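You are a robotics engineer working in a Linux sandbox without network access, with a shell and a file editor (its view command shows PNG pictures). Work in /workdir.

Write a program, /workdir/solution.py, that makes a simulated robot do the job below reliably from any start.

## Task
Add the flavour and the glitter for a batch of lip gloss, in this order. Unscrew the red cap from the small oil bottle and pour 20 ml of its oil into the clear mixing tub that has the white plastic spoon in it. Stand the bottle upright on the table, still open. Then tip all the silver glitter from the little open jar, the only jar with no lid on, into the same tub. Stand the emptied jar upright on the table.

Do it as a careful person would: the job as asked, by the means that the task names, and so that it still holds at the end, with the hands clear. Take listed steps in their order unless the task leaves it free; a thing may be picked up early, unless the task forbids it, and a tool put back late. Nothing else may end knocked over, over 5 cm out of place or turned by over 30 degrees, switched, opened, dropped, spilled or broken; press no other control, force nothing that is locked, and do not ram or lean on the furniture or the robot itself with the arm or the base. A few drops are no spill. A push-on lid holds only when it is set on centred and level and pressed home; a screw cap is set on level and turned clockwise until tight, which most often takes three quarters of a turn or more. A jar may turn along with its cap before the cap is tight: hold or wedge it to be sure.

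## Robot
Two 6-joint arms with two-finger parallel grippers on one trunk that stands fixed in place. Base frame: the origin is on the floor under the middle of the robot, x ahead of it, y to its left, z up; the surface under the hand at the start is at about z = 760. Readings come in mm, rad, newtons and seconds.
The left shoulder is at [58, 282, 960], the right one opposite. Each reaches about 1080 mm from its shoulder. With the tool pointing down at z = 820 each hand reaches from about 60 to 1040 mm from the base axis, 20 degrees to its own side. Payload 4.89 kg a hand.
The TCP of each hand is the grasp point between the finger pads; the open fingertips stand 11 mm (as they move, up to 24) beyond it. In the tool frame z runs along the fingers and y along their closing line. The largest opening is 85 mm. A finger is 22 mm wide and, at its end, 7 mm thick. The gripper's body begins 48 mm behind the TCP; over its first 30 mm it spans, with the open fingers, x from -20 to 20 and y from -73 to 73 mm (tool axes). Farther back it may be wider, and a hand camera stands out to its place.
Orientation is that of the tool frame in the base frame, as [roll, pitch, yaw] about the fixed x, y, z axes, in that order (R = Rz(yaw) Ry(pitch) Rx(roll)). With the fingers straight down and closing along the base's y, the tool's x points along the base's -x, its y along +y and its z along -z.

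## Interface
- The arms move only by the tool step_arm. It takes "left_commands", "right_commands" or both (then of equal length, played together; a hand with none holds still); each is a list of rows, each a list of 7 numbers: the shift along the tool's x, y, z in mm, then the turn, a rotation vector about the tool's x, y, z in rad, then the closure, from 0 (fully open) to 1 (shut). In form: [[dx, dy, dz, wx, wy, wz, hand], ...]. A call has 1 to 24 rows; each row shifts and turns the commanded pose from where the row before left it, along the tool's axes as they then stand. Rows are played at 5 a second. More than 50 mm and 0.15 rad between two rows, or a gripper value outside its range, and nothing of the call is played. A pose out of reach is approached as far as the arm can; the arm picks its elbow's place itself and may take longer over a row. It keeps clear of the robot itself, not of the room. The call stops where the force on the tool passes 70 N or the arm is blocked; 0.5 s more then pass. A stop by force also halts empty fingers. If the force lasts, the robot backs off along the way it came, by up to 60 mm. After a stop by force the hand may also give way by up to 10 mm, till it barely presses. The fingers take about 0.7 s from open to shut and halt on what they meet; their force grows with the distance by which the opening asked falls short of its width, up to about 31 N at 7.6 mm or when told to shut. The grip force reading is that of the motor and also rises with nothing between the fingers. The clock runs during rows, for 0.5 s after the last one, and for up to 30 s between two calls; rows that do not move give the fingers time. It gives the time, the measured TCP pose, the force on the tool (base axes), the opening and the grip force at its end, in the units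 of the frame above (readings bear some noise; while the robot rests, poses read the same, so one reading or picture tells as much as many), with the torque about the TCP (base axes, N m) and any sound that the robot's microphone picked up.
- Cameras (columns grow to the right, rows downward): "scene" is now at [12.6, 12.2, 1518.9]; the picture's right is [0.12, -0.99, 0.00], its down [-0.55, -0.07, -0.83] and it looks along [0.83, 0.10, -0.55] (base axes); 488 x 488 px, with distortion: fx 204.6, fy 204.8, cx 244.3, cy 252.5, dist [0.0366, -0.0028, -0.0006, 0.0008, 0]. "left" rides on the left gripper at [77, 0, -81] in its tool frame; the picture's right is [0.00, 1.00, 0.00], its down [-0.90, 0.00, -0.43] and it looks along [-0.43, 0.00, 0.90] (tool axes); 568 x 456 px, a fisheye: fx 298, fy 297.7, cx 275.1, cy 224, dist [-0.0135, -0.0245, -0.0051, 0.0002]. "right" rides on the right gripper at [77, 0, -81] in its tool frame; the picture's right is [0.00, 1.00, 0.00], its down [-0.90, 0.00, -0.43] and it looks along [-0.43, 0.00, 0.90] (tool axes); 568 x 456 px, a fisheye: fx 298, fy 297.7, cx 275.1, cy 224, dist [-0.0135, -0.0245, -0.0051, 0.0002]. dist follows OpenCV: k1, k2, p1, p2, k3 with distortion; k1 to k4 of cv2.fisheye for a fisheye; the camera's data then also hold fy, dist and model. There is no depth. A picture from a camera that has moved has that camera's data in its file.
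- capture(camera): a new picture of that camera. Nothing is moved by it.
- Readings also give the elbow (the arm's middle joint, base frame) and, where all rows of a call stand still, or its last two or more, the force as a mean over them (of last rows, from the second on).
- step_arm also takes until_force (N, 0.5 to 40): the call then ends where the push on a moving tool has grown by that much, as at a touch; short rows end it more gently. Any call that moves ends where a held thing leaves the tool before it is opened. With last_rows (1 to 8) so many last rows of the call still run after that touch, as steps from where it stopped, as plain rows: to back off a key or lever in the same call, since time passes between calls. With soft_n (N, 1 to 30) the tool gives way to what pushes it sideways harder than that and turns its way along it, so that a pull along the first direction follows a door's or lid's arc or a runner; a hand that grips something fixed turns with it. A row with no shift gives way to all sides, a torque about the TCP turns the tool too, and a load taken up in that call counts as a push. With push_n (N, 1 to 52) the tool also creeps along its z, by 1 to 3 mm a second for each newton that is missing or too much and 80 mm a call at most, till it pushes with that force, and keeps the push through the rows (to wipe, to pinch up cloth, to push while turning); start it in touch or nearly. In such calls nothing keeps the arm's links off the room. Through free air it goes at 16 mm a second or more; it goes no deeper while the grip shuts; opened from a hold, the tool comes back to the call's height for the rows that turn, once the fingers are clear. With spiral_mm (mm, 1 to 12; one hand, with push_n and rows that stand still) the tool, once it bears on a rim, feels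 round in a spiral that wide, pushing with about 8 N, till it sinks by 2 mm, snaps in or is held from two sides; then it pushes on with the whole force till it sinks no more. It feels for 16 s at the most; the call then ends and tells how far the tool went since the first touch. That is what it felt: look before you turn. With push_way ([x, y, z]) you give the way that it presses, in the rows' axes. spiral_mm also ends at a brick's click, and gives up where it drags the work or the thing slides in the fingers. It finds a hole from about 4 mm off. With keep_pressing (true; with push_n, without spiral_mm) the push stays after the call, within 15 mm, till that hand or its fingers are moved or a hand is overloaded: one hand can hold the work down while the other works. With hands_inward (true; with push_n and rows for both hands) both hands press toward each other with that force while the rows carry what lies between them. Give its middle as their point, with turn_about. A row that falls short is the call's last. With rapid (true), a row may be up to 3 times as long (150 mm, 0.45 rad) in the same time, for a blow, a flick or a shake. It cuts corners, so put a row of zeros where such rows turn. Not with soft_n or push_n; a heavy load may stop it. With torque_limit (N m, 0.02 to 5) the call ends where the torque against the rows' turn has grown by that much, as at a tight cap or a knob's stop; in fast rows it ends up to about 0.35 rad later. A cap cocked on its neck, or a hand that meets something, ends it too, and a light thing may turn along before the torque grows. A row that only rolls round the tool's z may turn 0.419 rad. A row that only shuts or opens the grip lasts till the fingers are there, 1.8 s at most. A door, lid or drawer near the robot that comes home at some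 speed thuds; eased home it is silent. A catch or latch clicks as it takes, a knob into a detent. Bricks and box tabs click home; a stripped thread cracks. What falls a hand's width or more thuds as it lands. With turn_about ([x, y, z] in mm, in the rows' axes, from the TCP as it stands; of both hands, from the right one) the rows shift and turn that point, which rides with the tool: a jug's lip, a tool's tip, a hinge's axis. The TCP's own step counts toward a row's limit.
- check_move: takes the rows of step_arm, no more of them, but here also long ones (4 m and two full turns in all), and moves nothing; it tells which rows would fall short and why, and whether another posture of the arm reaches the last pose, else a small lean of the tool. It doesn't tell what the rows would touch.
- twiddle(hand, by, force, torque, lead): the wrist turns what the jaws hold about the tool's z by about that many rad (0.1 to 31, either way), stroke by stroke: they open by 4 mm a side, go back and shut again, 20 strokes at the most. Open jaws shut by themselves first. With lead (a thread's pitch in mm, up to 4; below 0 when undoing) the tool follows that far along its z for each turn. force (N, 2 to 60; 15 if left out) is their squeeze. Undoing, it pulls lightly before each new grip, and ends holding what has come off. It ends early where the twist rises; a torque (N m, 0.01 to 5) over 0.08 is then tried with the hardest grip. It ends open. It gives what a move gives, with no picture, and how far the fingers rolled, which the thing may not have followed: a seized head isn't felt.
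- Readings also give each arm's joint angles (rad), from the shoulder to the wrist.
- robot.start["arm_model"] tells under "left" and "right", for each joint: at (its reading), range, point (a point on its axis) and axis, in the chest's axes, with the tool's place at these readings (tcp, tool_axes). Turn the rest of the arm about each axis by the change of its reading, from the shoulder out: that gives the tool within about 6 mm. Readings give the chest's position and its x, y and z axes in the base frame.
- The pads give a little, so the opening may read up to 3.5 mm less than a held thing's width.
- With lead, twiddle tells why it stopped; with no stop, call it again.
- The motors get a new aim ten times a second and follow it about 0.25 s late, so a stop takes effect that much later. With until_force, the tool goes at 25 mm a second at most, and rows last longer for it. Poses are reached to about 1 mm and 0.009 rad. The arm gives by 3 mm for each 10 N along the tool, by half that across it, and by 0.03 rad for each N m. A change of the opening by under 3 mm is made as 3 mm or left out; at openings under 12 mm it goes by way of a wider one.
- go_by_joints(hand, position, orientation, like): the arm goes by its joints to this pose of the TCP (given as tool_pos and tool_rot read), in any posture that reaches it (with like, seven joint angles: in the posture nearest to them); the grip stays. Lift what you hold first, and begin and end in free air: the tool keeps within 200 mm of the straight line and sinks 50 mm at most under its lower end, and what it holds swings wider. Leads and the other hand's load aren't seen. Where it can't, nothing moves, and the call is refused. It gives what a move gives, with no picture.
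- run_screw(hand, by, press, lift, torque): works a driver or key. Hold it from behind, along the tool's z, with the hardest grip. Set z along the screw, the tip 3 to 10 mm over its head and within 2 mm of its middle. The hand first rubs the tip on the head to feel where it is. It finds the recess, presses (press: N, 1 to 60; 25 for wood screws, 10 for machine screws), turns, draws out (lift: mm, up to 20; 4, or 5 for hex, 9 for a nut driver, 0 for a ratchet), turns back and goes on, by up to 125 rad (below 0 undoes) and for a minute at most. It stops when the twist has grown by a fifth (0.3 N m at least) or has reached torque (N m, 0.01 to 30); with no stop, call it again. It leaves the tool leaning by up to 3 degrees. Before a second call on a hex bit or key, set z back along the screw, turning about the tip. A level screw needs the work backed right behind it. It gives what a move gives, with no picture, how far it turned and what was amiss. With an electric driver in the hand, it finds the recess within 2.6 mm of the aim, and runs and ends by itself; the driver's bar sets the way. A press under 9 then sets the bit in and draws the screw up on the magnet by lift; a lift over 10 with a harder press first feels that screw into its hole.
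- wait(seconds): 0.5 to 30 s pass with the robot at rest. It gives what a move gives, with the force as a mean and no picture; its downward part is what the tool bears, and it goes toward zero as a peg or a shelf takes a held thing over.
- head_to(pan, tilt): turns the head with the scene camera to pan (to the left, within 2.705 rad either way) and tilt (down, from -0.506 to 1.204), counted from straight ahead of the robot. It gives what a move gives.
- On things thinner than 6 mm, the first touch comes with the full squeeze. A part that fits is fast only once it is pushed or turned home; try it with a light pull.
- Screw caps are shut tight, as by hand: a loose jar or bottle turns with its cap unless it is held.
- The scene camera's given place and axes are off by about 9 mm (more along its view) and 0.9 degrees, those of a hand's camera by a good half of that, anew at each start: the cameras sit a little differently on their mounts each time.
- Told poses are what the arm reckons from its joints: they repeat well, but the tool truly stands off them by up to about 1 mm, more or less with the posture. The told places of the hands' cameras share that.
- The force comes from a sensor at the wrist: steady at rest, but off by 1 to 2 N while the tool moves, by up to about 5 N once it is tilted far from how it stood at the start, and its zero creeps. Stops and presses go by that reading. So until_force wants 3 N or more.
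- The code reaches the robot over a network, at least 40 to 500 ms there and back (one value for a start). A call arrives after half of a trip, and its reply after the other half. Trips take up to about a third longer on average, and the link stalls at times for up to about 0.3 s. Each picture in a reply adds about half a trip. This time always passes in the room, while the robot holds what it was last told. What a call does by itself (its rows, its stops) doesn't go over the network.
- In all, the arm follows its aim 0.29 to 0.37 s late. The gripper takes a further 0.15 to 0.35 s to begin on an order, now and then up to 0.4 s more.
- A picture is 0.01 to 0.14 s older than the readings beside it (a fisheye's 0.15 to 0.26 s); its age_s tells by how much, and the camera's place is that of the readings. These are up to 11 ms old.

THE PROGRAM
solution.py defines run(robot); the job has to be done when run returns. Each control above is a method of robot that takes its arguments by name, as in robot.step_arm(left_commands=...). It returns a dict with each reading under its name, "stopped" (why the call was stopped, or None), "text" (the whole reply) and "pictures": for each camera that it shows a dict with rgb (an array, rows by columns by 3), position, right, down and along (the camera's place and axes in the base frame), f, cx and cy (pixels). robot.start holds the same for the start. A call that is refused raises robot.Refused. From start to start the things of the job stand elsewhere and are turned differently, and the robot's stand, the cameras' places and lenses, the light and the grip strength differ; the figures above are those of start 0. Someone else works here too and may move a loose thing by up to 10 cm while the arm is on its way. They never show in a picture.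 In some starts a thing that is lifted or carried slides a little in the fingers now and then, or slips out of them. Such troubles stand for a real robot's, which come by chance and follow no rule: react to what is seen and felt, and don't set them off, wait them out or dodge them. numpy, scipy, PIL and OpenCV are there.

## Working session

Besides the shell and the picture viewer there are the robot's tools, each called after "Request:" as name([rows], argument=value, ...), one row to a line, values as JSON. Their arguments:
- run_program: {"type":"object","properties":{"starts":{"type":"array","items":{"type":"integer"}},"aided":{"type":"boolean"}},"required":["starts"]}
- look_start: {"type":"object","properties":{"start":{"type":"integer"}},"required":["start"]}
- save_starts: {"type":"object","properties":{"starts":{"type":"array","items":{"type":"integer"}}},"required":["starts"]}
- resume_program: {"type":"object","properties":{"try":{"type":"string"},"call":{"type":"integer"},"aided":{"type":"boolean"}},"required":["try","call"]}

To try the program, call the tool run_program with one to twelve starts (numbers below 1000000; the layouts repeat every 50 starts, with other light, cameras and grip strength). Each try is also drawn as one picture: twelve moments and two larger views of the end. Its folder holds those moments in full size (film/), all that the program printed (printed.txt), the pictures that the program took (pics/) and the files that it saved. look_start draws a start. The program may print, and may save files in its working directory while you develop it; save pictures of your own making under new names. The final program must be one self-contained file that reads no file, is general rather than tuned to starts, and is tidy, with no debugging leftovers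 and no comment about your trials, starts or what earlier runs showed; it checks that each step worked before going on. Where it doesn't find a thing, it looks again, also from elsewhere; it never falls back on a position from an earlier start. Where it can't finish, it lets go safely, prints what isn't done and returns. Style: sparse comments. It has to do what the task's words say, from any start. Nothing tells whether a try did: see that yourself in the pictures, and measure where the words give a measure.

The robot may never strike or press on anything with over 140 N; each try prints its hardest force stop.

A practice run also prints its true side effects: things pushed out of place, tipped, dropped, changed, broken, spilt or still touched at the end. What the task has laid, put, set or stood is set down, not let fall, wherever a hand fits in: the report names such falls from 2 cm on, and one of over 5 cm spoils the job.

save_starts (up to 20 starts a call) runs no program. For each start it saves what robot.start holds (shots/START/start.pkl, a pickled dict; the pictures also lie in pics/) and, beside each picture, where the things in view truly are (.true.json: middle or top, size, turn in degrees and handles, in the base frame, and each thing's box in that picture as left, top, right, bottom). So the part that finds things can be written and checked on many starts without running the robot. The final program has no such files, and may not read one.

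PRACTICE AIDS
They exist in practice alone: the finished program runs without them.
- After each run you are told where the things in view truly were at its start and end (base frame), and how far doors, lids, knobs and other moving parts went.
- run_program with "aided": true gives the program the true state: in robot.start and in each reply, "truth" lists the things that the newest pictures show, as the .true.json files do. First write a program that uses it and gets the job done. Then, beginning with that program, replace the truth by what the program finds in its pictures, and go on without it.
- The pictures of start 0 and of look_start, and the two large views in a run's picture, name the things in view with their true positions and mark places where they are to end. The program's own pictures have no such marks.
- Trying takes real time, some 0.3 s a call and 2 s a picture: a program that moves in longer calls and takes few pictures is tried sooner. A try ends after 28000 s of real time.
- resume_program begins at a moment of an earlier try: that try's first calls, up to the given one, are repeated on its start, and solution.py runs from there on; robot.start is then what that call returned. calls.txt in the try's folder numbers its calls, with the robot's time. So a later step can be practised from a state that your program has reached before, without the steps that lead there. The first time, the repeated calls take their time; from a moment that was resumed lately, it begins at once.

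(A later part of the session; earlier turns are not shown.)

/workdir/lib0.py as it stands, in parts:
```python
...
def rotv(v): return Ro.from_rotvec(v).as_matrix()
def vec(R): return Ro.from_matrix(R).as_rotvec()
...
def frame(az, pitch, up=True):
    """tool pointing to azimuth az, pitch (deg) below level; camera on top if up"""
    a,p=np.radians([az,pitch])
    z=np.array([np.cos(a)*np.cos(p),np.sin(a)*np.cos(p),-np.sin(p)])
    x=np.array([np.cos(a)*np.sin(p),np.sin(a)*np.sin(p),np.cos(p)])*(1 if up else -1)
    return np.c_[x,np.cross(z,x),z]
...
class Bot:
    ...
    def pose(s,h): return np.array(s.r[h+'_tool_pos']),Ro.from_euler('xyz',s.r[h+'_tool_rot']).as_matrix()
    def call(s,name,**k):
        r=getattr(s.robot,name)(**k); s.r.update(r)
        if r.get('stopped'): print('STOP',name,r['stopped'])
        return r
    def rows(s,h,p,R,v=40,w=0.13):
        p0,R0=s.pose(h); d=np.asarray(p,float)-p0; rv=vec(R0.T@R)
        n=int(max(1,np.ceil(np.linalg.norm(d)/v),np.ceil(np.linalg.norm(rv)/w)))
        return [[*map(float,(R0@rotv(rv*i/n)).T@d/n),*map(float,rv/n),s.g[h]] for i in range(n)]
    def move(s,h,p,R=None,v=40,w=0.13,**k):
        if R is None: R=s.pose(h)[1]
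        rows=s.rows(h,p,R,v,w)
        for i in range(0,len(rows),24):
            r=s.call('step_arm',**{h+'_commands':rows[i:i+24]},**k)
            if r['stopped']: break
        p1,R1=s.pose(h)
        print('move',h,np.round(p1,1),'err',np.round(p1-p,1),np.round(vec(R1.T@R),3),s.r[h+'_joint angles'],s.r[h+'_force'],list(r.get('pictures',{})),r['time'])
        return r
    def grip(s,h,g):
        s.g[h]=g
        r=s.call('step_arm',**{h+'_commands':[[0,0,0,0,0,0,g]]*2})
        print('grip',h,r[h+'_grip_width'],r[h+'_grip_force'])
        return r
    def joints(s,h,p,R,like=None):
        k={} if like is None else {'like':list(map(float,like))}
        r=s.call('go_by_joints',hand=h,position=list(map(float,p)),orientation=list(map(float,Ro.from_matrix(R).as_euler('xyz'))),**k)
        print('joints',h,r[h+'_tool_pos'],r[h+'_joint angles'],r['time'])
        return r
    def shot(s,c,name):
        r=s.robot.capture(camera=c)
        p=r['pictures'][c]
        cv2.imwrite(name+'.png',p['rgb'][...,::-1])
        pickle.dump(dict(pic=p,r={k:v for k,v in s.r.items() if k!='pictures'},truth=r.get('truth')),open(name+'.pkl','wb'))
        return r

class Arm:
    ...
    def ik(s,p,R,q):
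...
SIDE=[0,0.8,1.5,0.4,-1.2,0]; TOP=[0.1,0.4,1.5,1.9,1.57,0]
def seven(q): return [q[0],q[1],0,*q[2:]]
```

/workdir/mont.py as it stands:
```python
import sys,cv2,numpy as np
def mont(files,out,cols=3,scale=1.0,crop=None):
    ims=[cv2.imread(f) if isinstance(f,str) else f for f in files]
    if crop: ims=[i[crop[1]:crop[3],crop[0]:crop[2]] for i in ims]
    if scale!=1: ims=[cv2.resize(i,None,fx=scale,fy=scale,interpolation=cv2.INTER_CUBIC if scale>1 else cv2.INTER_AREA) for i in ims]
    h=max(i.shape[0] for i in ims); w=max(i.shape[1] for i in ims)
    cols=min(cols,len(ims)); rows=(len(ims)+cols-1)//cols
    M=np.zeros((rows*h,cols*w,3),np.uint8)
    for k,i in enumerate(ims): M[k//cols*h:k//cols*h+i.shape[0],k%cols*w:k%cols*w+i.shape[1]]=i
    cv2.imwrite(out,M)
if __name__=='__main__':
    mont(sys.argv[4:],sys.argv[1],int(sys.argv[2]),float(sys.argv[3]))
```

Request:
run_program(starts=[0], aided=true)

```text
start 0: the program ran to its end; ended at 23 s after 19 calls; force stops 0; side effects: cherry oil is still touched; picture: runs/005_start0/film.png
truly, at the start (base frame, mm): cherry oil bottle middle [692.0, 234.0, 806.0], turned 11.0 degrees; mixing tub middle [910.0, 50.0, 799.0], turned -76.0 degrees; work table top [925.0, 0.0, 760.0], turned -90.0 degrees; glitter jar middle [663.0, -7.0, 776.0], turned -74.0 degrees; lid middle [692.0, 234.0, 849.0], turned 11.0 degrees
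truly, at the end (base frame, mm): cherry oil bottle middle [620.0, 140.0, 807.0], turned -3.0 degrees; mixing tub middle [910.0, 50.0, 799.0], turned -76.0 degrees; work table top [925.0, 0.0, 760.0], turned -90.0 degrees; glitter jar middle [663.0, -7.0, 776.0], turned -74.0 degrees; lid middle [620.0, 140.0, 850.0], turned -3.0 degrees; plastic spoon middle [913.0, 81.0, 805.0], turned -137.0 degrees; kitchen scale tare button middle [824.0, 405.0, 779.0], slid to -0.0 (shut 0.0, open 2.0); pigment pouch middle [889.0, -90.0, 768.0], turned -42.0 degrees; blue pouch zip middle [917.0, -59.0, 768.0], turned to -0.0 degrees (shut 0.0, open 70.0); work towel middle [978.0, 0.0, 763.0], its own corners [[788.0, 301.0, 763.0], [788.0, -299.0, 763.0], [1169.0, -300.0, 763.0], [1168.0, 300.0, 763.0]], 100% lying open; kitchen scale middle [910.0, 460.0, 769.0], turned -90.0 degrees; lid middle [650.0, -300.0, 764.0], turned -90.0 degrees
truly, parts that move: kitchen scale tare button slides from 0 (shut) to 2 (open) mm: -0 at the start, -0 to -0 on the way, -0 at the end; blue pouch zip turns from 0 (shut) to 70 (open) degrees: -0 at the start, -0 to -0 on the way, -0 at the end
0.794, -1.248, -0.101] [4.6, 5.3, -3.3] [] 6.0
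move left [692.3 234.5 804. ] err [ 0.3  0.5 -1. ] [ 0.    -0.     0.001] [-0.021, 0.604, 0.0, 2.018, 0.742, -1.299, -0.084] [3.4, 5.5, -3.3] [] 7.6
grip left 35.3 30.9
move left [692.5 233.9 865.8] err [ 0.5 -0.1  0.8] [-0.002 -0.     0.001] [-0.019, 0.471, 0.0, 1.998, 0.592, -1.3, -0.084] [4.3, 5.0, -4.7] [] 11.4
move left [619.6 139.8 864.9] err [-0.4 -0.2 -0.1] [ 0.001  0.    -0.002] [0.133, 0.417, 0.0, 2.1, 0.635, -1.281, -0.093] [4.8, 5.9, -3.9] [] 13.2
move left [619.9 140.4 807.8] err [-0.1  0.4 -0.2] [0. 0. 0.] [0.133, 0.55, 0.0, 2.117, 0.787, -1.279, -0.093] [4.2, 6.0, -3.4] [] 14.5
STOP step_arm stopped in row 4 (left hand): the force on the tool changed by as much as was asked; the commanded pose now lies on the row's line, as far along as the tool got
move left [620.3 140.2 804.2] err [0.3 0.2 3.2] [0. 0. 0.] [0.133, 0.559, 0.0, 2.115, 0.794, -1.281, -0.093] [4.5, 5.7, -1.7] [] 16.1
{'name': 'cherry oil bottle', 'centre': [620.0, 140.0, 807.0], 'size': [36.0, 36.0, 93.0], 'yaw': -3.0, 'tilt': 0, 'foot_top_z': [760.0, 853.0]} {'name': 'lid', 'centre': [620.0, 140.0, 850.0], 'size': [25.0, 25.0, 14.0], 'yaw': -3.0, 'tilt': 0, 'foot_top_z': [842.0, 857.0]}
move right [ 619.4   40.8 1000.1] err [-0.6  0.8  0.1] [ 0.004 -0.     0.   ] [0.503, 0.567, 0.0, 1.201, 1.765, 1.569, -0.634] [0.1, -0.4, -0.5] [] 18.8
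move right [620.3 139.8 960.3] err [ 0.3 -0.2  0.3] [-0.004  0.002  0.007] [0.616, 0.763, 0.0, 0.976, 1.742, 1.574, -0.525] [0.6, 0.4, -0.3] [] 20.1
grip right 47.3 0.1
move right [620.3 139.5 899.6] err [ 0.3 -0.5 -0.4] [-0.    -0.002  0.   ] [0.614, 0.803, 0.0, 1.063, 1.864, 1.573, -0.52] [0.4, 0.1, -0.2] [] 23.0
time: 23.0
left_tool_pos: [620.1, 140.0, 804.2]
left_tool_rot: [-3.138, -1.274, -0.442]
left_force: [4.5, 5.4, -2.8]
left_wrist_torque: [-0.34, -0.13, -0.9]
left_grip_width: 35.3
left_grip_force: 31.0
left_joint angles: [0.133, 0.559, 0.0, 2.115, 0.794, -1.281, -0.093]
left_elbow: [282.9, 382.9, 1320.0]
right_tool_pos: [620.3, 139.5, 899.6]
right_tool_rot: [3.142, -0.002, -2.007]
right_force: [0.4, 0.1, -0.2]
right_wrist_torque: [-0.03, 0.06, 0.01]
right_grip_width: 47.3
right_grip_force: 0.0
right_joint angles: [0.614, 0.803, 0.0, 1.063, 1.864, 1.573, -0.52]
right_elbow: [304.9, -238.0, 1254.9]
right joints allow a turn about the tool's z of: [3.491, -2.443]
chest position: [-0.1, 0.1, 960.0]
chest axes: [[1.0, 0.0, 0.0], [0.0, 1.0, 0.0], [0.0, 0.0, 1.0]]
head pan, tilt: [0.122, 0.586]
```

```bash
cd /workdir; python3 mont.py pics/m.png 3 1 runs/005_start0/b[0235].png runs/005_start0/b4.png $(ls runs/005_start0/film/* | tail -1); ls runs/005_start0/film; tail -3 runs/005_start0/calls.txt
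```

```text
00_0s.png
01_0s.png
02_6s.png
03_6s.png
04_11s.png
05_11s.png
06_19s.png
07_19s.png
08_23s.png
09_23s.png
10_23s.png
11_23s.png
17 23.0 s step_arm
18 23.1 s capture
19 23.3 s capture
```

View /workdir/pics/m.png

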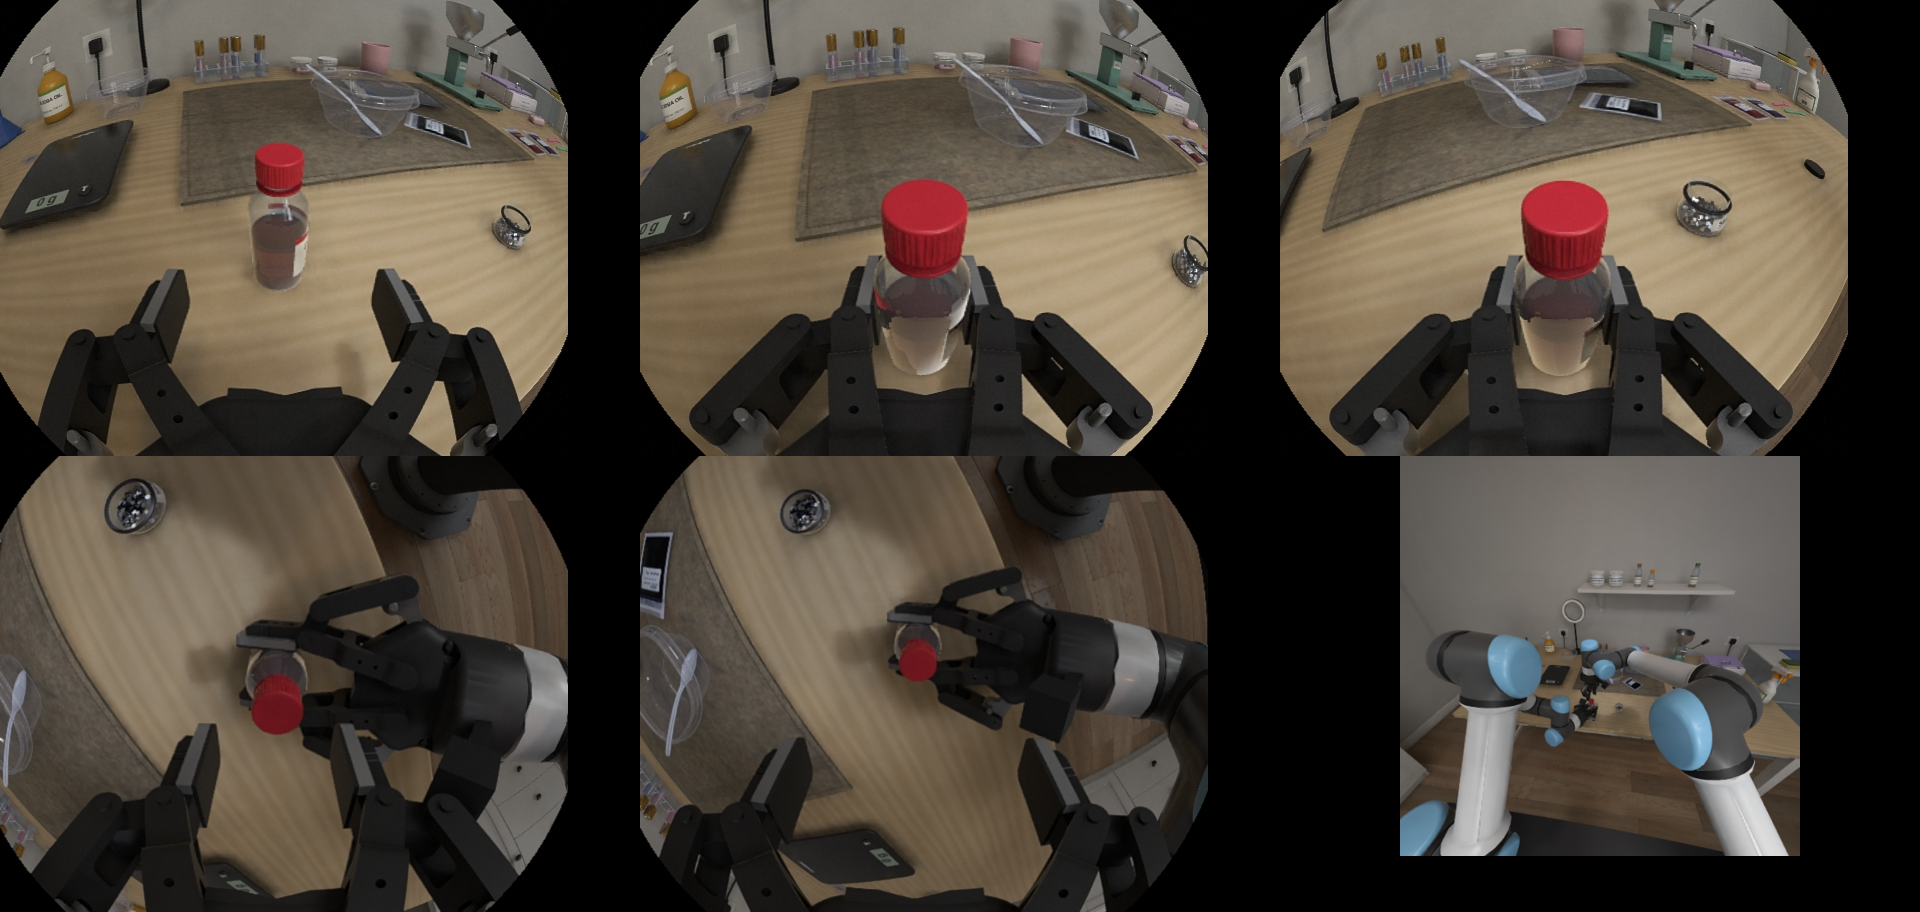

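```bash
cd /workdir; cat > body.py <<'E'
def tru(r,name):
    for t in r.get('truth') or []:
        if t['name']==name and (name!='lid' or t['size'][0]<30): return t
def run(robot):
    b=Bot(robot); b.g={'left':1,'right':0.45}
    T=frame(155,90); C=[620,140]
    b.move('right',[C[0],C[1],960]); b.move('right',[C[0],C[1],960],T)
    b.move('right',[C[0],C[1],900],T); b.move('right',[C[0],C[1],867],T,v=8,until_force=6); b.shot('left','c0')
    b.grip('right',1); b.shot('left','c1'); print(b.r['right_force'],b.r['left_force'])
    for i in range(8):
        r=b.call('twiddle',hand='right',by=-1.5,force=40,lead=-2.5); print([l for l in r['text'].split('\n') if not l.startswith(('left','chest','head'))], [k for k in r if not k.startswith(('left','right'))])
        r=b.shot('left',f'c{i+2}'); print(tru(r,'lid'),tru(r,'cherry oil bottle'))
        if b.r['right_grip_force']>10: break
E
cat lib0.py body.py > solution.py
```

```text
(no output)
```

Request:
resume_program(try="runs/005_start0", call=19, aided=true)

```text
start 0: the program ran to its end; ended at 162 s after 23 calls; force stops 0; side effects: cherry oil is still touched; picture: runs/006_start0/film.png
truly, at the start (base frame, mm): cherry oil bottle middle [692.0, 234.0, 806.0], turned 11.0 degrees; mixing tub middle [910.0, 50.0, 799.0], turned -76.0 degrees; work table top [925.0, 0.0, 760.0], turned -90.0 degrees; glitter jar middle [663.0, -7.0, 776.0], turned -74.0 degrees; lid middle [692.0, 234.0, 849.0], turned 11.0 degrees
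truly, at the end (base frame, mm): cherry oil bottle middle [620.0, 140.0, 807.0], turned -3.0 degrees; mixing tub middle [910.0, 50.0, 799.0], turned -76.0 degrees; work table top [925.0, 0.0, 760.0], turned -90.0 degrees; glitter jar middle [663.0, -7.0, 776.0], turned -74.0 degrees; lid middle [620.0, 140.0, 854.0], turned -34.0 degrees; plastic spoon middle [913.0, 81.0, 805.0], turned -137.0 degrees; kitchen scale tare button middle [824.0, 405.0, 779.0], slid to -0.0 (shut 0.0, open 2.0); pigment pouch middle [889.0, -90.0, 768.0], turned -42.0 degrees; blue pouch zip middle [917.0, -59.0, 768.0], turned to -0.0 degrees (shut 0.0, open 70.0); work towel middle [978.0, 0.0, 763.0], its own corners [[788.0, 301.0, 763.0], [788.0, -299.0, 763.0], [1169.0, -300.0, 763.0], [1168.0, 300.0, 763.0]], 100% lying open; kitchen scale middle [910.0, 460.0, 769.0], turned -90.0 degrees; lid middle [650.0, -300.0, 764.0], turned -90.0 degrees
truly, parts that move: kitchen scale tare button slides from 0 (shut) to 2 (open) mm: -0 at the start, -0 to -0 on the way, -0 at the end; blue pouch zip turns from 0 (shut) to 70 (open) degrees: -0 at the start, -0 to -0 on the way, -0 at the end
_top_z': [760.0, 853.0]}
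['time: 131.4', 'right_tool_pos: [619.7, 140.9, 872.2]', 'right_tool_rot: [3.138, 0.011, -0.868]', 'right_force: [0.0, -0.5, -0.9]', 'right_mean force: [-0.08, -0.57, -0.97]', 'right_wrist_torque: [0.06, 0.0, 0.0]', 'right_grip_width: 37.2', 'right_grip_force: 0.0', 'right_joint angles: [0.614, 0.827, 0.0, 1.089, 1.913, 1.562, -1.66]', 'right_elbow: [312.2, -233.9, 1248.0]', 'fingers rolled: -1.501', 'strokes: 2'] ['stopped', 'text', 'time', 'chest position', 'chest axes', 'head pan, tilt', 'fingers rolled', 'strokes', 'truth', 'pictures']
{'name': 'lid', 'centre': [620.0, 140.0, 854.0], 'size': [25.0, 25.0, 14.0], 'yaw': 153.0, 'tilt': 0, 'foot_top_z': [846.0, 861.0]} {'name': 'cherry oil bottle', 'centre': [620.0, 140.0, 807.0], 'size': [36.0, 36.0, 93.0], 'yaw': -3.0, 'tilt': 0, 'foot_top_z': [760.0, 853.0]}
['time: 146.7', 'right_tool_pos: [619.6, 140.8, 872.2]', 'right_tool_rot: [-3.138, 0.009, -0.407]', 'right_force: [0.3, -0.4, -1.3]', 'right_mean force: [0.3, -0.29, -1.32]', 'right_wrist_torque: [0.07, 0.05, 0.02]', 'right_grip_width: 37.2', 'right_grip_force: 0.1', 'right_joint angles: [0.614, 0.826, 0.0, 1.094, 1.918, 1.562, -2.121]', 'right_elbow: [310.9, -233.9, 1248.0]', 'fingers rolled: -1.501', 'strokes: 2'] ['stopped', 'text', 'time', 'chest position', 'chest axes', 'head pan, tilt', 'fingers rolled', 'strokes', 'truth', 'pictures']
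{'name': 'lid', 'centre': [620.0, 140.0, 854.0], 'size': [25.0, 25.0, 14.0], 'yaw': -121.0, 'tilt': 0, 'foot_top_z': [846.0, 861.0]} {'name': 'cherry oil bottle', 'centre': [620.0, 140.0, 807.0], 'size': [36.0, 36.0, 93.0], 'yaw': -3.0, 'tilt': 0, 'foot_top_z': [760.0, 853.0]}
['time: 161.4', 'right_tool_pos: [619.3, 140.5, 872.7]', 'right_tool_rot: [-3.131, 0.01, 0.049]', 'right_force: [-0.4, -0.8, -0.9]', 'right_mean force: [-0.32, -0.8, -0.99]', 'right_wrist_torque: [0.12, -0.05, 0.01]', 'right_grip_width: 36.4', 'right_grip_force: 0.0', 'right_joint angles: [0.613, 0.824, 0.0, 1.094, 1.916, 1.557, -2.578]', 'right_elbow: [311.1, -234.9, 1249.0]', 'fingers rolled: -1.501', 'strokes: 2'] ['stopped', 'text', 'time', 'chest position', 'chest axes', 'head pan, tilt', 'fingers rolled', 'strokes', 'truth', 'pictures']
{'name': 'lid', 'centre': [620.0, 140.0, 854.0], 'size': [25.0, 25.0, 14.0], 'yaw': -34.0, 'tilt': 0, 'foot_top_z': [846.0, 861.0]} {'name': 'cherry oil bottle', 'centre': [620.0, 140.0, 807.0], 'size': [36.0, 36.0, 93.0], 'yaw': -3.0, 'tilt': 0, 'foot_top_z': [760.0, 853.0]}
```

```bash
cd /workdir; sed -e "s/'size': [^]]*],//g; s/'right_//g; s/'elbow[^]]*]',//; s/\['stopped.*//" runs/006_start0/printed.txt | cut -c1-400;  python3 -c "
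import mont
mont.mont([f'runs/006_start0/c{i}.png' for i in range(10)],'pics/m.png',5,1,(120,0,450,330))"
```

```text
move right [620.1 140.2 960. ] err [0.1 0.2 0. ] [-0.002  0.    -0.   ] [0.616, 0.764, 0.0, 0.972, 1.737, 1.573, -0.518] [0.7, 0.0, -1.0] [] 24.5
move right [620.  140.2 960.3] err [0.  0.2 0.3] [-0.002 -0.002 -0.   ] [0.616, 0.766, 0.0, 0.969, 1.733, 1.571, 1.052] [0.6, -0.6, -1.1] [] 27.8
move right [620.2 140.1 899.7] err [ 0.2  0.1 -0.3] [-0.004 -0.002  0.002] [0.616, 0.805, 0.0, 1.059, 1.861, 1.571, 1.049] [0.4, 0.1, 0.2] [] 28.8
move right [620.4 140.1 867.8] err [0.4 0.1 0.8] [0.002 0.007 0.002] [0.616, 0.827, 0.0, 1.105, 1.937, 1.576, 1.051] [0.7, -0.1, -0.9] [] 30.8
grip right 24.4 30.7
[0.7, -0.4, -0.8] [4.4, 6.2, -3.6]
['time: 48.5', tool_pos: [620.6, 140.2, 869.0]', tool_rot: [-3.14, 0.011, -2.084]', force: [2.2, -1.6, -1.0]', mean force: [1.78, -1.23, -0.71]', wrist_torque: [0.1, 0.09, 0.03]', grip_width: 37.2', grip_force: 0.1', joint angles: [0.614, 0.824, 0.0, 1.11, 1.944, 1.567, -0.443]', elbow: [311.2, -235.0, 1249.0]', 'fingers rolled: -1.501', 'strokes: 3'] 
{'name': 'lid', 'centre': [619.0, 140.0, 851.0],  'yaw': 84.0, 'tilt': 0, 'foot_top_z': [843.0, 858.0]} {'name': 'cherry oil bottle', 'centre': [619.0, 140.0, 807.0],  'yaw': -3.0, 'tilt': 0, 'foot_top_z': [760.0, 853.0]}
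['time: 56.3', tool_pos: [620.4, 140.2, 869.5]', tool_rot: [-3.135, -0.005, -0.59]', force: [0.9, 0.0, -0.2]', mean force: [0.61, -0.25, 0.15]', wrist_torque: [-0.01, 0.13, 0.0]', grip_width: 37.2', grip_force: 0.2', joint angles: [0.616, 0.824, 0.0, 1.105, 1.937, 1.574, -1.936]', elbow: [311.0, -234.0, 1249.0]', 'fingers rolled: -1.501', 'strokes: 2'] 
{'name': 'lid', 'centre': [620.0, 140.0, 851.0],  'yaw': 170.0, 'tilt': 0, 'foot_top_z': [844.0, 858.0]} {'name': 'cherry oil bottle', 'centre': [620.0, 140.0, 807.0],  'yaw': -3.0, 'tilt': 0, 'foot_top_z': [760.0, 853.0]}
['time: 70.9', tool_pos: [619.6, 140.1, 870.6]', tool_rot: [-3.138, -0.005, -0.136]', force: [-0.1, -0.5, -1.1]', mean force: [0.0, -0.64, -1.05]', wrist_torque: [0.07, -0.01, 0.0]', grip_width: 36.4', grip_force: 0.0', joint angles: [0.616, 0.824, 0.0, 1.105, 1.934, 1.573, -2.389]', elbow: [310.1, -234.0, 1249.1]', 'fingers rolled: -1.501', 'strokes: 2'] 
{'name': 'lid', 'centre': [620.0, 140.0, 852.0],  'yaw': -105.0, 'tilt': 0, 'foot_top_z': [845.0, 859.0]} {'name': 'cherry oil bottle', 'centre': [620.0, 140.0, 807.0],  'yaw': -3.0, 'tilt': 0, 'foot_top_z': [760.0, 853.0]}
['time: 93.4', tool_pos: [620.3, 139.7, 871.7]', tool_rot: [-3.133, 0.007, -0.728]', force: [0.3, -0.4, -1.4]', mean force: [0.09, -0.44, -1.37]', wrist_torque: [0.07, 0.04, 0.01]', grip_width: 37.2', grip_force: 0.1', joint angles: [0.613, 0.822, 0.0, 1.105, 1.932, 1.562, -1.801]', elbow: [311.0, -235.1, 1250.0]', 'fingers rolled: -1.501', 'strokes: 2'] 
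{'name': 'lid', 'centre': [620.0, 140.0, 853.0],  'yaw': -18.0, 'tilt': 0, 'foot_top_z': [846.0, 860.0]} {'name': 'cherry oil bottle', 'centre': [620.0, 140.0, 807.0],  'yaw': -3.0, 'tilt': 0, 'foot_top_z': [760.0, 853.0]}
['time: 108.4', tool_pos: [619.7, 139.9, 872.1]', tool_rot: [-3.138, 0.005, -0.273]', force: [0.0, -0.6, -1.1]', mean force: [-0.13, -0.46, -1.01]', wrist_torque: [0.07, 0.0, 0.01]', grip_width: 36.4', grip_force: 0.1', joint angles: [0.613, 0.824, 0.0, 1.098, 1.92, 1.564, -2.257]', elbow: [311.0, -235.0, 1249.1]', 'fingers rolled: -1.501', 'strokes: 2'] 
{'name': 'lid', 'centre': [619.0, 140.0, 854.0],  'yaw': 67.0, 'tilt': 0, 'foot_top_z': [846.0, 861.0]} {'name': 'cherry oil bottle', 'centre': [620.0, 140.0, 807.0],  'yaw': -3.0, 'tilt': 0, 'foot_top_z': [760.0, 853.0]}
['time: 131.4', tool_pos: [619.7, 140.9, 872.2]', tool_rot: [3.138, 0.011, -0.868]', force: [0.0, -0.5, -0.9]', mean force: [-0.08, -0.57, -0.97]', wrist_torque: [0.06, 0.0, 0.0]', grip_width: 37.2', grip_force: 0.0', joint angles: [0.614, 0.827, 0.0, 1.089, 1.913, 1.562, -1.66]', elbow: [312.2, -233.9, 1248.0]', 'fingers rolled: -1.501', 'strokes: 2'] 
{'name': 'lid', 'centre': [620.0, 140.0, 854.0],  'yaw': 153.0, 'tilt': 0, 'foot_top_z': [846.0, 861.0]} {'name': 'cherry oil bottle', 'centre': [620.0, 140.0, 807.0],  'yaw': -3.0, 'tilt': 0, 'foot_top_z': [760.0, 853.0]}
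['time: 146.7', tool_pos: [619.6, 140.8, 872.2]', tool_rot: [-3.138, 0.009, -0.407]', force: [0.3, -0.4, -1.3]', mean force: [0.3, -0.29, -1.32]', wrist_torque: [0.07, 0.05, 0.02]', grip_width: 37.2', grip_force: 0.1', joint angles: [0.614, 0.826, 0.0, 1.094, 1.918, 1.562, -2.121]', elbow: [310.9, -233.9, 1248.0]', 'fingers rolled: -1.501', 'strokes: 2'] 
{'name': 'lid', 'centre': [620.0, 140.0, 854.0],  'yaw': -121.0, 'tilt': 0, 'foot_top_z': [846.0, 861.0]} {'name': 'cherry oil bottle', 'centre': [620.0, 140.0, 807.0],  'yaw': -3.0, 'tilt': 0, 'foot_top_z': [760.0, 853.0]}
['time: 161.4', tool_pos: [619.3, 140.5, 872.7]', tool_rot: [-3.131, 0.01, 0.049]', force: [-0.4, -0.8, -0.9]', mean force: [-0.32, -0.8, -0.99]', wrist_torque: [0.12, -0.05, 0.01]', grip_width: 36.4', grip_force: 0.0', joint angles: [0.613, 0.824, 0.0, 1.094, 1.916, 1.557, -2.578]', elbow: [311.1, -234.9, 1249.0]', 'fingers rolled: -1.501', 'strokes: 2'] 
{'name': 'lid', 'centre': [620.0, 140.0, 854.0],  'yaw': -34.0, 'tilt': 0, 'foot_top_z': [846.0, 861.0]} {'name': 'cherry oil bottle', 'centre': [620.0, 140.0, 807.0],  'yaw': -3.0, 'tilt': 0, 'foot_top_z': [760.0, 853.0]}
```

View /workdir/pics/m.png

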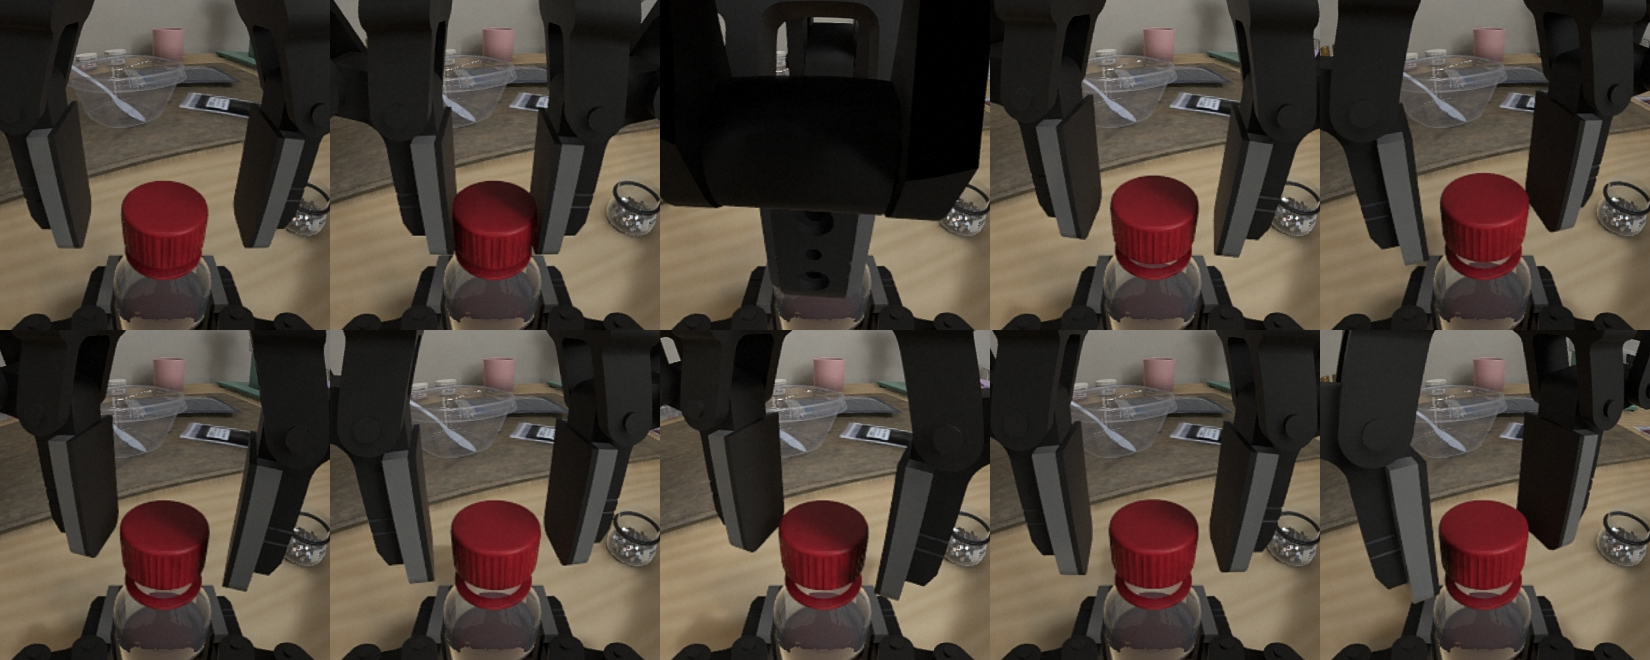

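```bash
cd /workdir; tail -1 runs/006_start0/calls.txt; python3 - <<'E'
s=open('lib0.py').read()
s=s.replace("        print('move',h,","        if s.v or np.linalg.norm(p1-p)>4: print('move',h,").replace("s.n=0","s.v=0")
s+='''
UP=np.array([0,0,1.])
def tru(r,name):
    for t in r.get('truth') or []:
        if t['name']==name and (name!='lid' or t['size'][0]<30): return t
def play(b,h,poses,**k):
    p0,R0=b.pose(h); rows=[]
    for p,R in poses:
        rows.append([*map(float,R0.T@(p-p0)),*map(float,vec(R0.T@R)),b.g[h]]); p0,R0=p,R
    for i in range(0,len(rows),24):
        r=b.call('step_arm',**{h+'_commands':rows[i:i+24]},**k)
    return r
def rolled(F,axis,tilt,sign):
    a=np.hypot(axis[0],axis[1])*np.hypot(F[2,0],F[2,1]); c=(np.cos(np.radians(tilt))-axis[2]*F[2,2])/a
    return F@rotv([0,0,sign*np.arccos(np.clip(c,-1,1))])
'''
open('lib0.py','w').write(s)
E
cat > body.py <<'E'
def run(robot):
    b=Bot(robot); b.g={'left':1,'right':0.57}; Rr=Arm(pickle.loads(AM)['right'])
    T=frame(155,90); C=[620,140]
    b.move('right',[620,140,930]); b.move('right',[620,140,930],T);b.move('right',[620,140,871],T,v=15)
    b.grip('right',1)
    b.move('right',[620,140,890],T,v=3,until_force=5)
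    b.move('right',[620,140,950],T); b.move('right',[600,-180,950],T); b.move('right',[600,-180,795],T)
    b.move('right',[600,-180,775],T,v=3,until_force=4); b.grip('right',0.5); b.move('right',[600,-180,1000],T)
    p=np.array([650,-200,1000.]); F=frame(60,10)
    b.joints('right',p,F,seven(Rr.ik(p,F,SIDE))); b.grip('right',0)
    G=frame(-25,17); axis=G.T@UP
    def look(tag):
        S=np.array([620,140,804.5])
        b.move('left',[650,150,950],frame(-60,17))
        b.move('right',[600,0,900],frame(80,0)); b.move('right',np.array([650,150,875])-60*frame(80,0)[:,2],frame(80,0)); b.shot('right',tag+'_air')
        b.move('right',[600,0,900],frame(80,0)); b.move('right',p,frame(60,10))
        S=np.array([920,460,822.5]); F=frame(-5,17)
        b.move('left',S+80*UP,F); b.move('left',S+4*UP,v=25); b.move('left',S-3*UP,v=2,until_force=3)
        S[2]=b.pose('left')[0][2]; b.shot('left',tag+'_own')
        b.grip('left',0); b.move('left',S-140*F[:,2],v=25); r=b.shot('left',tag+'_scale'); print(tag,tru(r,'cherry oil bottle'))
        S[2]=822.5
        b.move('left',S,v=25); b.grip('left',1); b.move('left',S+100*UP,v=25)
    b.move('left',[620,140,900],v=25)
    look('d0')
    for k,tilt in enumerate([72,76,79,82,85]):
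        F=frame(-27,25); lip=np.array([910,50,895.])
        at=lambda R:(lip-48*R@axis,R)
        b.move('left',[880,150,950],F); b.move('left',at(F)[0]+70*UP,F)
        ps=[at(rolled(F,axis,t,1)) for t in np.r_[np.arange(12,60,6.),np.arange(60,tilt,1.),tilt]]
        ps=[(q+UP*max(0,70-9*(i+1)),R) for i,(q,R) in enumerate(ps)]
        play(b,'left',ps)
        r=b.shot('left',f'e{k}_0'); print('tilt',tilt,np.degrees(np.arccos((b.pose('left')[1]@axis)[2])),tru(r,'cherry oil bottle'))
        for j in range(3):
            r=b.call('wait',seconds=2); print(r['left_mean force'],end=' '); b.shot('left',f'e{k}_{j+1}')
        print(np.degrees(np.arccos((b.pose('left')[1]@axis)[2])))
        play(b,'left',[(at(rolled(F,axis,t,1))[0]+UP*min(70,max(0,(60-t)*1.5)),rolled(F,axis,t,1)) for t in np.arange(tilt-5,10,-5.)])
        b.move('left',[880,150,950],frame(-27,17))
        look(f'd{k+1}')
E
python3 -c "
import pickle
d=pickle.load(open('shots/0/start.pkl','rb'))
print('AM=',pickle.dumps(d['arm_model']))" > am.py
cat lib0.py am.py body.py > solution.py
```

```text
42 161.5 s capture
```

Request:
resume_program(try="runs/006_start0", call=42, aided=true)

```text
start 0: the program crashed; ended at 218 s after 36 calls; force stops 0; side effects: cherry oil is still touched; picture: runs/007_start0/film.png
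truly, at the start (base frame, mm): cherry oil bottle middle [692.0, 234.0, 806.0], turned 11.0 degrees; mixing tub middle [910.0, 50.0, 799.0], turned -76.0 degrees; work table top [925.0, 0.0, 760.0], turned -90.0 degrees; glitter jar middle [663.0, -7.0, 776.0], turned -74.0 degrees; lid middle [692.0, 234.0, 849.0], turned 11.0 degrees
truly, at the end (base frame, mm): cherry oil bottle middle [905.0, 52.0, 920.0], turned -5.0 degrees; mixing tub middle [910.0, 50.0, 799.0], turned -76.0 degrees; work table top [925.0, 0.0, 760.0], turned -90.0 degrees; glitter jar middle [663.0, -7.0, 776.0], turned -74.0 degrees; lid middle [911.0, 49.0, 967.0], turned -36.0 degrees; plastic spoon middle [913.0, 81.0, 805.0], turned -137.0 degrees; work towel middle [978.0, 0.0, 763.0], its own corners [[788.0, 301.0, 763.0], [788.0, -299.0, 763.0], [1169.0, -300.0, 763.0], [1168.0, 300.0, 763.0]], 100% lying open; blue pouch zip middle [917.0, -59.0, 768.0], turned to -0.0 degrees (shut 0.0, open 70.0); pigment pouch middle [889.0, -90.0, 768.0], turned -42.0 degrees; foil pouch middle [1045.0, -107.0, 776.0], turned -12.0 degrees; lid middle [650.0, -300.0, 764.0], turned -90.0 degrees; wand cap middle [1237.0, 122.0, 815.0], turned 30.0 degrees; empty gloss tube middle [1237.0, 122.0, 799.0], turned 30.0 degrees; pigment pouch middle [861.0, -381.0, 763.0], turned -86.0 degrees; wand cap middle [1237.0, 176.0, 815.0], turned -10.0 degrees; steel teaspoon middle [1195.0, -90.0, 767.0], turned -90.0 degrees
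truly, parts that move: kitchen scale tare button slides from 0 (shut) to 2 (open) mm: -0 at the start, -0 to -0 on the way, -0 at the end; blue pouch zip turns from 0 (shut) to 70 (open) degrees: -0 at the start, -0 to -0 on the way, -0 at the end; red pouch zip turns from 0 (shut) to 70 (open) degrees: -0 at the start, -0 to -0 on the way, -0 at the end; purple pouch zip turns from 0 (shut) to 70 (open) degrees: -0 at the start, -0 to -0 on the way, -0 at the end; oil pump slides from 0 (shut) to 13 (open) mm: -0 at the start, -0 to -0 on the way, -0 at the end
0.007 -2.167] [0.616, 0.784, 0.0, 1.016, 1.798, 1.564, -3.061] [0.1, -0.5, -0.9] [] 165.2
grip right 0.0 25.0
move right [617.8 143.5 929.5] err [-2.2  3.5 39.5] [-0.005  0.005 -2.168] [0.621, 0.787, 0.0, 1.011, 1.792, 1.571, -3.058] [0.3, -0.7, -1.2] [] 167.8
move right [617.8 143.4 929.4] err [ -2.2   3.4 -20.6] [-0.005  0.005 -2.168] [0.621, 0.787, 0.0, 1.011, 1.792, 1.571, -3.058] [0.2, -0.6, -1.3] [] 168.7
move right [616.9 143.3 929.3] err [ 16.9 323.3 -20.7] [-0.005  0.005 -2.168] [0.621, 0.784, 0.0, 1.016, 1.794, 1.571, -3.058] [-0.1, -0.3, -1.2] [] 169.6
move right [617.  143.3 929.3] err [ 17.  323.3 134.3] [-0.005  0.005 -2.168] [0.621, 0.784, 0.0, 1.014, 1.794, 1.571, -3.058] [-0.4, -0.4, -1.3] [] 170.5
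STOP step_arm stopped in row 21 (right hand): the force on the tool changed by as much as was asked (hand on the other arm); the commanded pose now lies on the row's line, as far along as the tool got
move right [576.1 148.8 913.3] err [-23.9 328.8 138.3] [ 0.034  0.067 -2.107] [0.677, 0.74, 0.0, 1.136, 1.869, 1.63, -3.061] [0.4, -0.3, -0.9] [] 178.6
grip right 43.1 0.1
move right [578.  146.9 913.3] err [-22.  326.9 -86.7] [ 0.028  0.071 -2.109] [0.674, 0.744, 0.0, 1.127, 1.857, 1.632, -3.061] [7.6, -5.3, -0.8] [] 181.1
joints right [650.0, -200.0, 1000.0] [-0.26, 0.443, 0.0, 1.721, 0.005, -0.311, -0.564] 184.8
grip right 85.1 0.0
STOP step_arm stopped in row 4 (left hand): the force on the tool changed by as much as was asked; the commanded pose now lies on the row's line, as far along as the tool got
grip left 85.1 0.0
d0 {'name': 'cherry oil bottle', 'centre': [920.0, 459.0, 824.0], 'size': [36.0, 36.0, 93.0], 'yaw': 16.0, 'tilt': 0, 'foot_top_z': [778.0, 871.0]}
grip left 35.3 30.5
Traceback (most recent call last):
  File "solution.py", line 124, in run
    play(b,'left',ps)
    ~~~~^^^^^^^^^^^^^
  File "solution.py", line 88, in play
    r=b.call('step_arm',**{h+'_commands':rows[i:i+24]},**k)
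  File "solution.py", line 21, in call
    r=getattr(s.robot,name)(**k); s.r.update(r)
Refused: row 1 steps farther than a row can; nothing moved
```

```bash
cd /workdir; python3 - <<'E'
s=open('lib0.py').read()
s=s.replace("""        rows.append([*map(float,R0.T@(p-p0)),*map(float,vec(R0.T@R)),b.g[h]]); p0,R0=p,R
""","""        d=p-p0; rv=vec(R0.T@R); n=int(max(1,np.ceil(np.linalg.norm(d)/45),np.ceil(np.linalg.norm(rv)/0.14)))
        rows+=[[*map(float,(R0@rotv(rv*i/n)).T@d/n),*map(float,rv/n),b.g[h]] for i in range(n)]; p0,R0=p,R
""")
open('lib0.py','w').write(s)
s=open('body.py').read()
a=s.index("    b.move('right',[620,140,930]);"); z=s.index("    b.move('right',[620,140,950],T);")
s=s[:a]+'''    z=866.5
    for i in range(6):
        b.g['right']=0.57; b.grip('right',0.57)
        b.move('right',[620,140,z],T@rotv([0,0,0.75])); b.grip('right',1)
        z+=0.7
        b.move('right',[620,140,z],T@rotv([0,0,-0.75])); f0=b.r['right_force']
        b.move('right',[620,140,z+6],v=2,until_force=6)
        r=b.shot('left',f'u{i}'); print(i,f0,b.r['right_force'],b.r['right_tool_pos'],b.r['right_grip_width'],tru(r,'lid'))
        if b.r['right_tool_pos'][2]>z+5: break
'''+s[z:]
open('body.py','w').write(s)
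E
cat lib0.py am.py body.py > solution.py
```

```text
(no output)
```

Request:
resume_program(try="runs/006_start0", call=24, aided=true)

```text
start 0: the program ran to its end; ended at 376 s after 199 calls; force stops 0; side effects: cherry oil is still touched; picture: runs/008_start0/film.png
truly, at the start (base frame, mm): cherry oil bottle middle [692.0, 234.0, 806.0], turned 11.0 degrees; mixing tub middle [910.0, 50.0, 799.0], turned -76.0 degrees; work table top [925.0, 0.0, 760.0], turned -90.0 degrees; glitter jar middle [663.0, -7.0, 776.0], turned -74.0 degrees; lid middle [692.0, 234.0, 849.0], turned 11.0 degrees
truly, at the end (base frame, mm): cherry oil bottle middle [908.0, 462.0, 924.0], turned 10.0 degrees; mixing tub middle [909.0, 52.0, 799.0], turned -81.0 degrees; work table top [925.0, 0.0, 760.0], turned -90.0 degrees; glitter jar middle [663.0, -7.0, 776.0], turned -74.0 degrees; kitchen scale middle [910.0, 460.0, 769.0], turned -90.0 degrees; kitchen scale tare button middle [824.0, 405.0, 779.0], slid to -0.0 (shut 0.0, open 2.0); lid middle [940.0, 660.0, 849.0], turned -81.0 degrees; vanilla oil bottle middle [940.0, 660.0, 806.0], turned -81.0 degrees; lid middle [600.0, -180.0, 767.0], turned 23.0 degrees; spare mixing tub middle [1135.0, 420.0, 794.0], turned -82.0 degrees; lid middle [650.0, -300.0, 764.0], turned -90.0 degrees; lid middle [830.0, 700.0, 791.0], turned -87.0 degrees; glitter jar middle [830.0, 700.0, 776.0], turned -87.0 degrees; lid middle [845.0, 770.0, 791.0], turned -93.0 degrees; oil pump middle [1225.0, 620.0, 940.0], slid to -0.0 (shut 0.0, open 13.0); pigment pouch middle [889.0, -90.0, 768.0], turned -42.0 degrees
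truly, parts that move: kitchen scale tare button slides from 0 (shut) to 2 (open) mm: -0 at the start, -0 to -0 on the way, -0 at the end; blue pouch zip turns from 0 (shut) to 70 (open) degrees: -0 at the start, -0 to -0 on the way, -0 at the end; red pouch zip turns from 0 (shut) to 70 (open) degrees: -0 at the start, -0 to -0 on the way, -0 at the end; purple pouch zip turns from 0 (shut) to 70 (open) degrees: -0 at the start, -0 to -0 on the way, -0 at the end; oil pump slides from 0 (shut) to 13 (open) mm: -0 at the start, -0 to -0 on the way, -0 at the end
's line, as far along as the tool got
move left [919.2 459.9 826.8] err [-0.8 -0.1  7.3] [-0.001 -0.    -0.   ] [-0.307, 0.899, 0.0, 1.311, 0.325, -1.199, -0.122] [4.5, 5.1, -2.1] [] 216.6
grip left 84.8 0.0
d2 {'name': 'cherry oil bottle', 'centre': [910.0, 461.0, 824.0], 'size': [36.0, 36.0, 93.0], 'yaw': 10.0, 'tilt': 0, 'foot_top_z': [778.0, 871.0]}
grip left 33.9 30.8
tilt 79 78.930360786704 {'name': 'cherry oil bottle', 'centre': [933.0, 93.0, 890.0], 'size': [36.0, 36.0, 93.0], 'yaw': -43.0, 'tilt': 78, 'foot_top_z': [861.0, 920.0]}
[3.42, 5.31, -4.0] [3.47, 5.33, -4.02] [3.47, 5.32, -3.99] 78.930360786704
STOP step_arm stopped in row 4 (left hand): the force on the tool changed by as much as was asked; the commanded pose now lies on the row's line, as far along as the tool got
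move left [920.1 460.5 824.3] err [0.1 0.5 4.8] [ 0.001  0.002 -0.   ] [-0.311, 0.904, 0.0, 1.302, 0.316, -1.19, -0.126] [4.5, 5.3, -2.9] [] 265.3
grip left 84.8 0.0
d3 {'name': 'cherry oil bottle', 'centre': [910.0, 461.0, 824.0], 'size': [36.0, 36.0, 93.0], 'yaw': 10.0, 'tilt': 0, 'foot_top_z': [778.0, 871.0]}
grip left 33.9 30.7
tilt 82 81.87983052496155 {'name': 'cherry oil bottle', 'centre': [935.0, 91.0, 893.0], 'size': [36.0, 36.0, 93.0], 'yaw': -43.0, 'tilt': 82, 'foot_top_z': [866.0, 920.0]}
[4.07, 5.17, -3.84] [4.08, 5.19, -3.88] [4.04, 5.23, -3.91] 81.87983052496155
STOP step_arm stopped in row 4 (left hand): the force on the tool changed by as much as was asked; the commanded pose now lies on the row's line, as far along as the tool got
grip left 84.8 0.2
d4 {'name': 'cherry oil bottle', 'centre': [909.0, 461.0, 824.0], 'size': [36.0, 36.0, 93.0], 'yaw': 9.0, 'tilt': 0, 'foot_top_z': [778.0, 871.0]}
grip left 33.9 30.0
tilt 85 84.9819490196982 {'name': 'cherry oil bottle', 'centre': [935.0, 92.0, 896.0], 'size': [36.0, 36.0, 93.0], 'yaw': -47.0, 'tilt': 84, 'foot_top_z': [870.0, 921.0]}
[4.07, 5.61, -3.29] [4.09, 5.62, -3.27] [4.1, 5.63, -3.27] 84.9819490196982
STOP step_arm stopped in row 3 (left hand): the force on the tool changed by as much as was asked; the commanded pose now lies on the row's line, as far along as the tool got
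move left [919.8 460.  826.7] err [-0.2  0.   7.2] [-0.002  0.     0.   ] [-0.309, 0.901, 0.0, 1.302, 0.312, -1.19, -0.124] [4.6, 4.6, -2.4] [] 366.4
grip left 85.1 0.0
d5 {'name': 'cherry oil bottle', 'centre': [908.0, 461.0, 824.0], 'size': [36.0, 36.0, 93.0], 'yaw': 10.0, 'tilt': 0, 'foot_top_z': [778.0, 871.0]}
grip left 33.9 30.9
```

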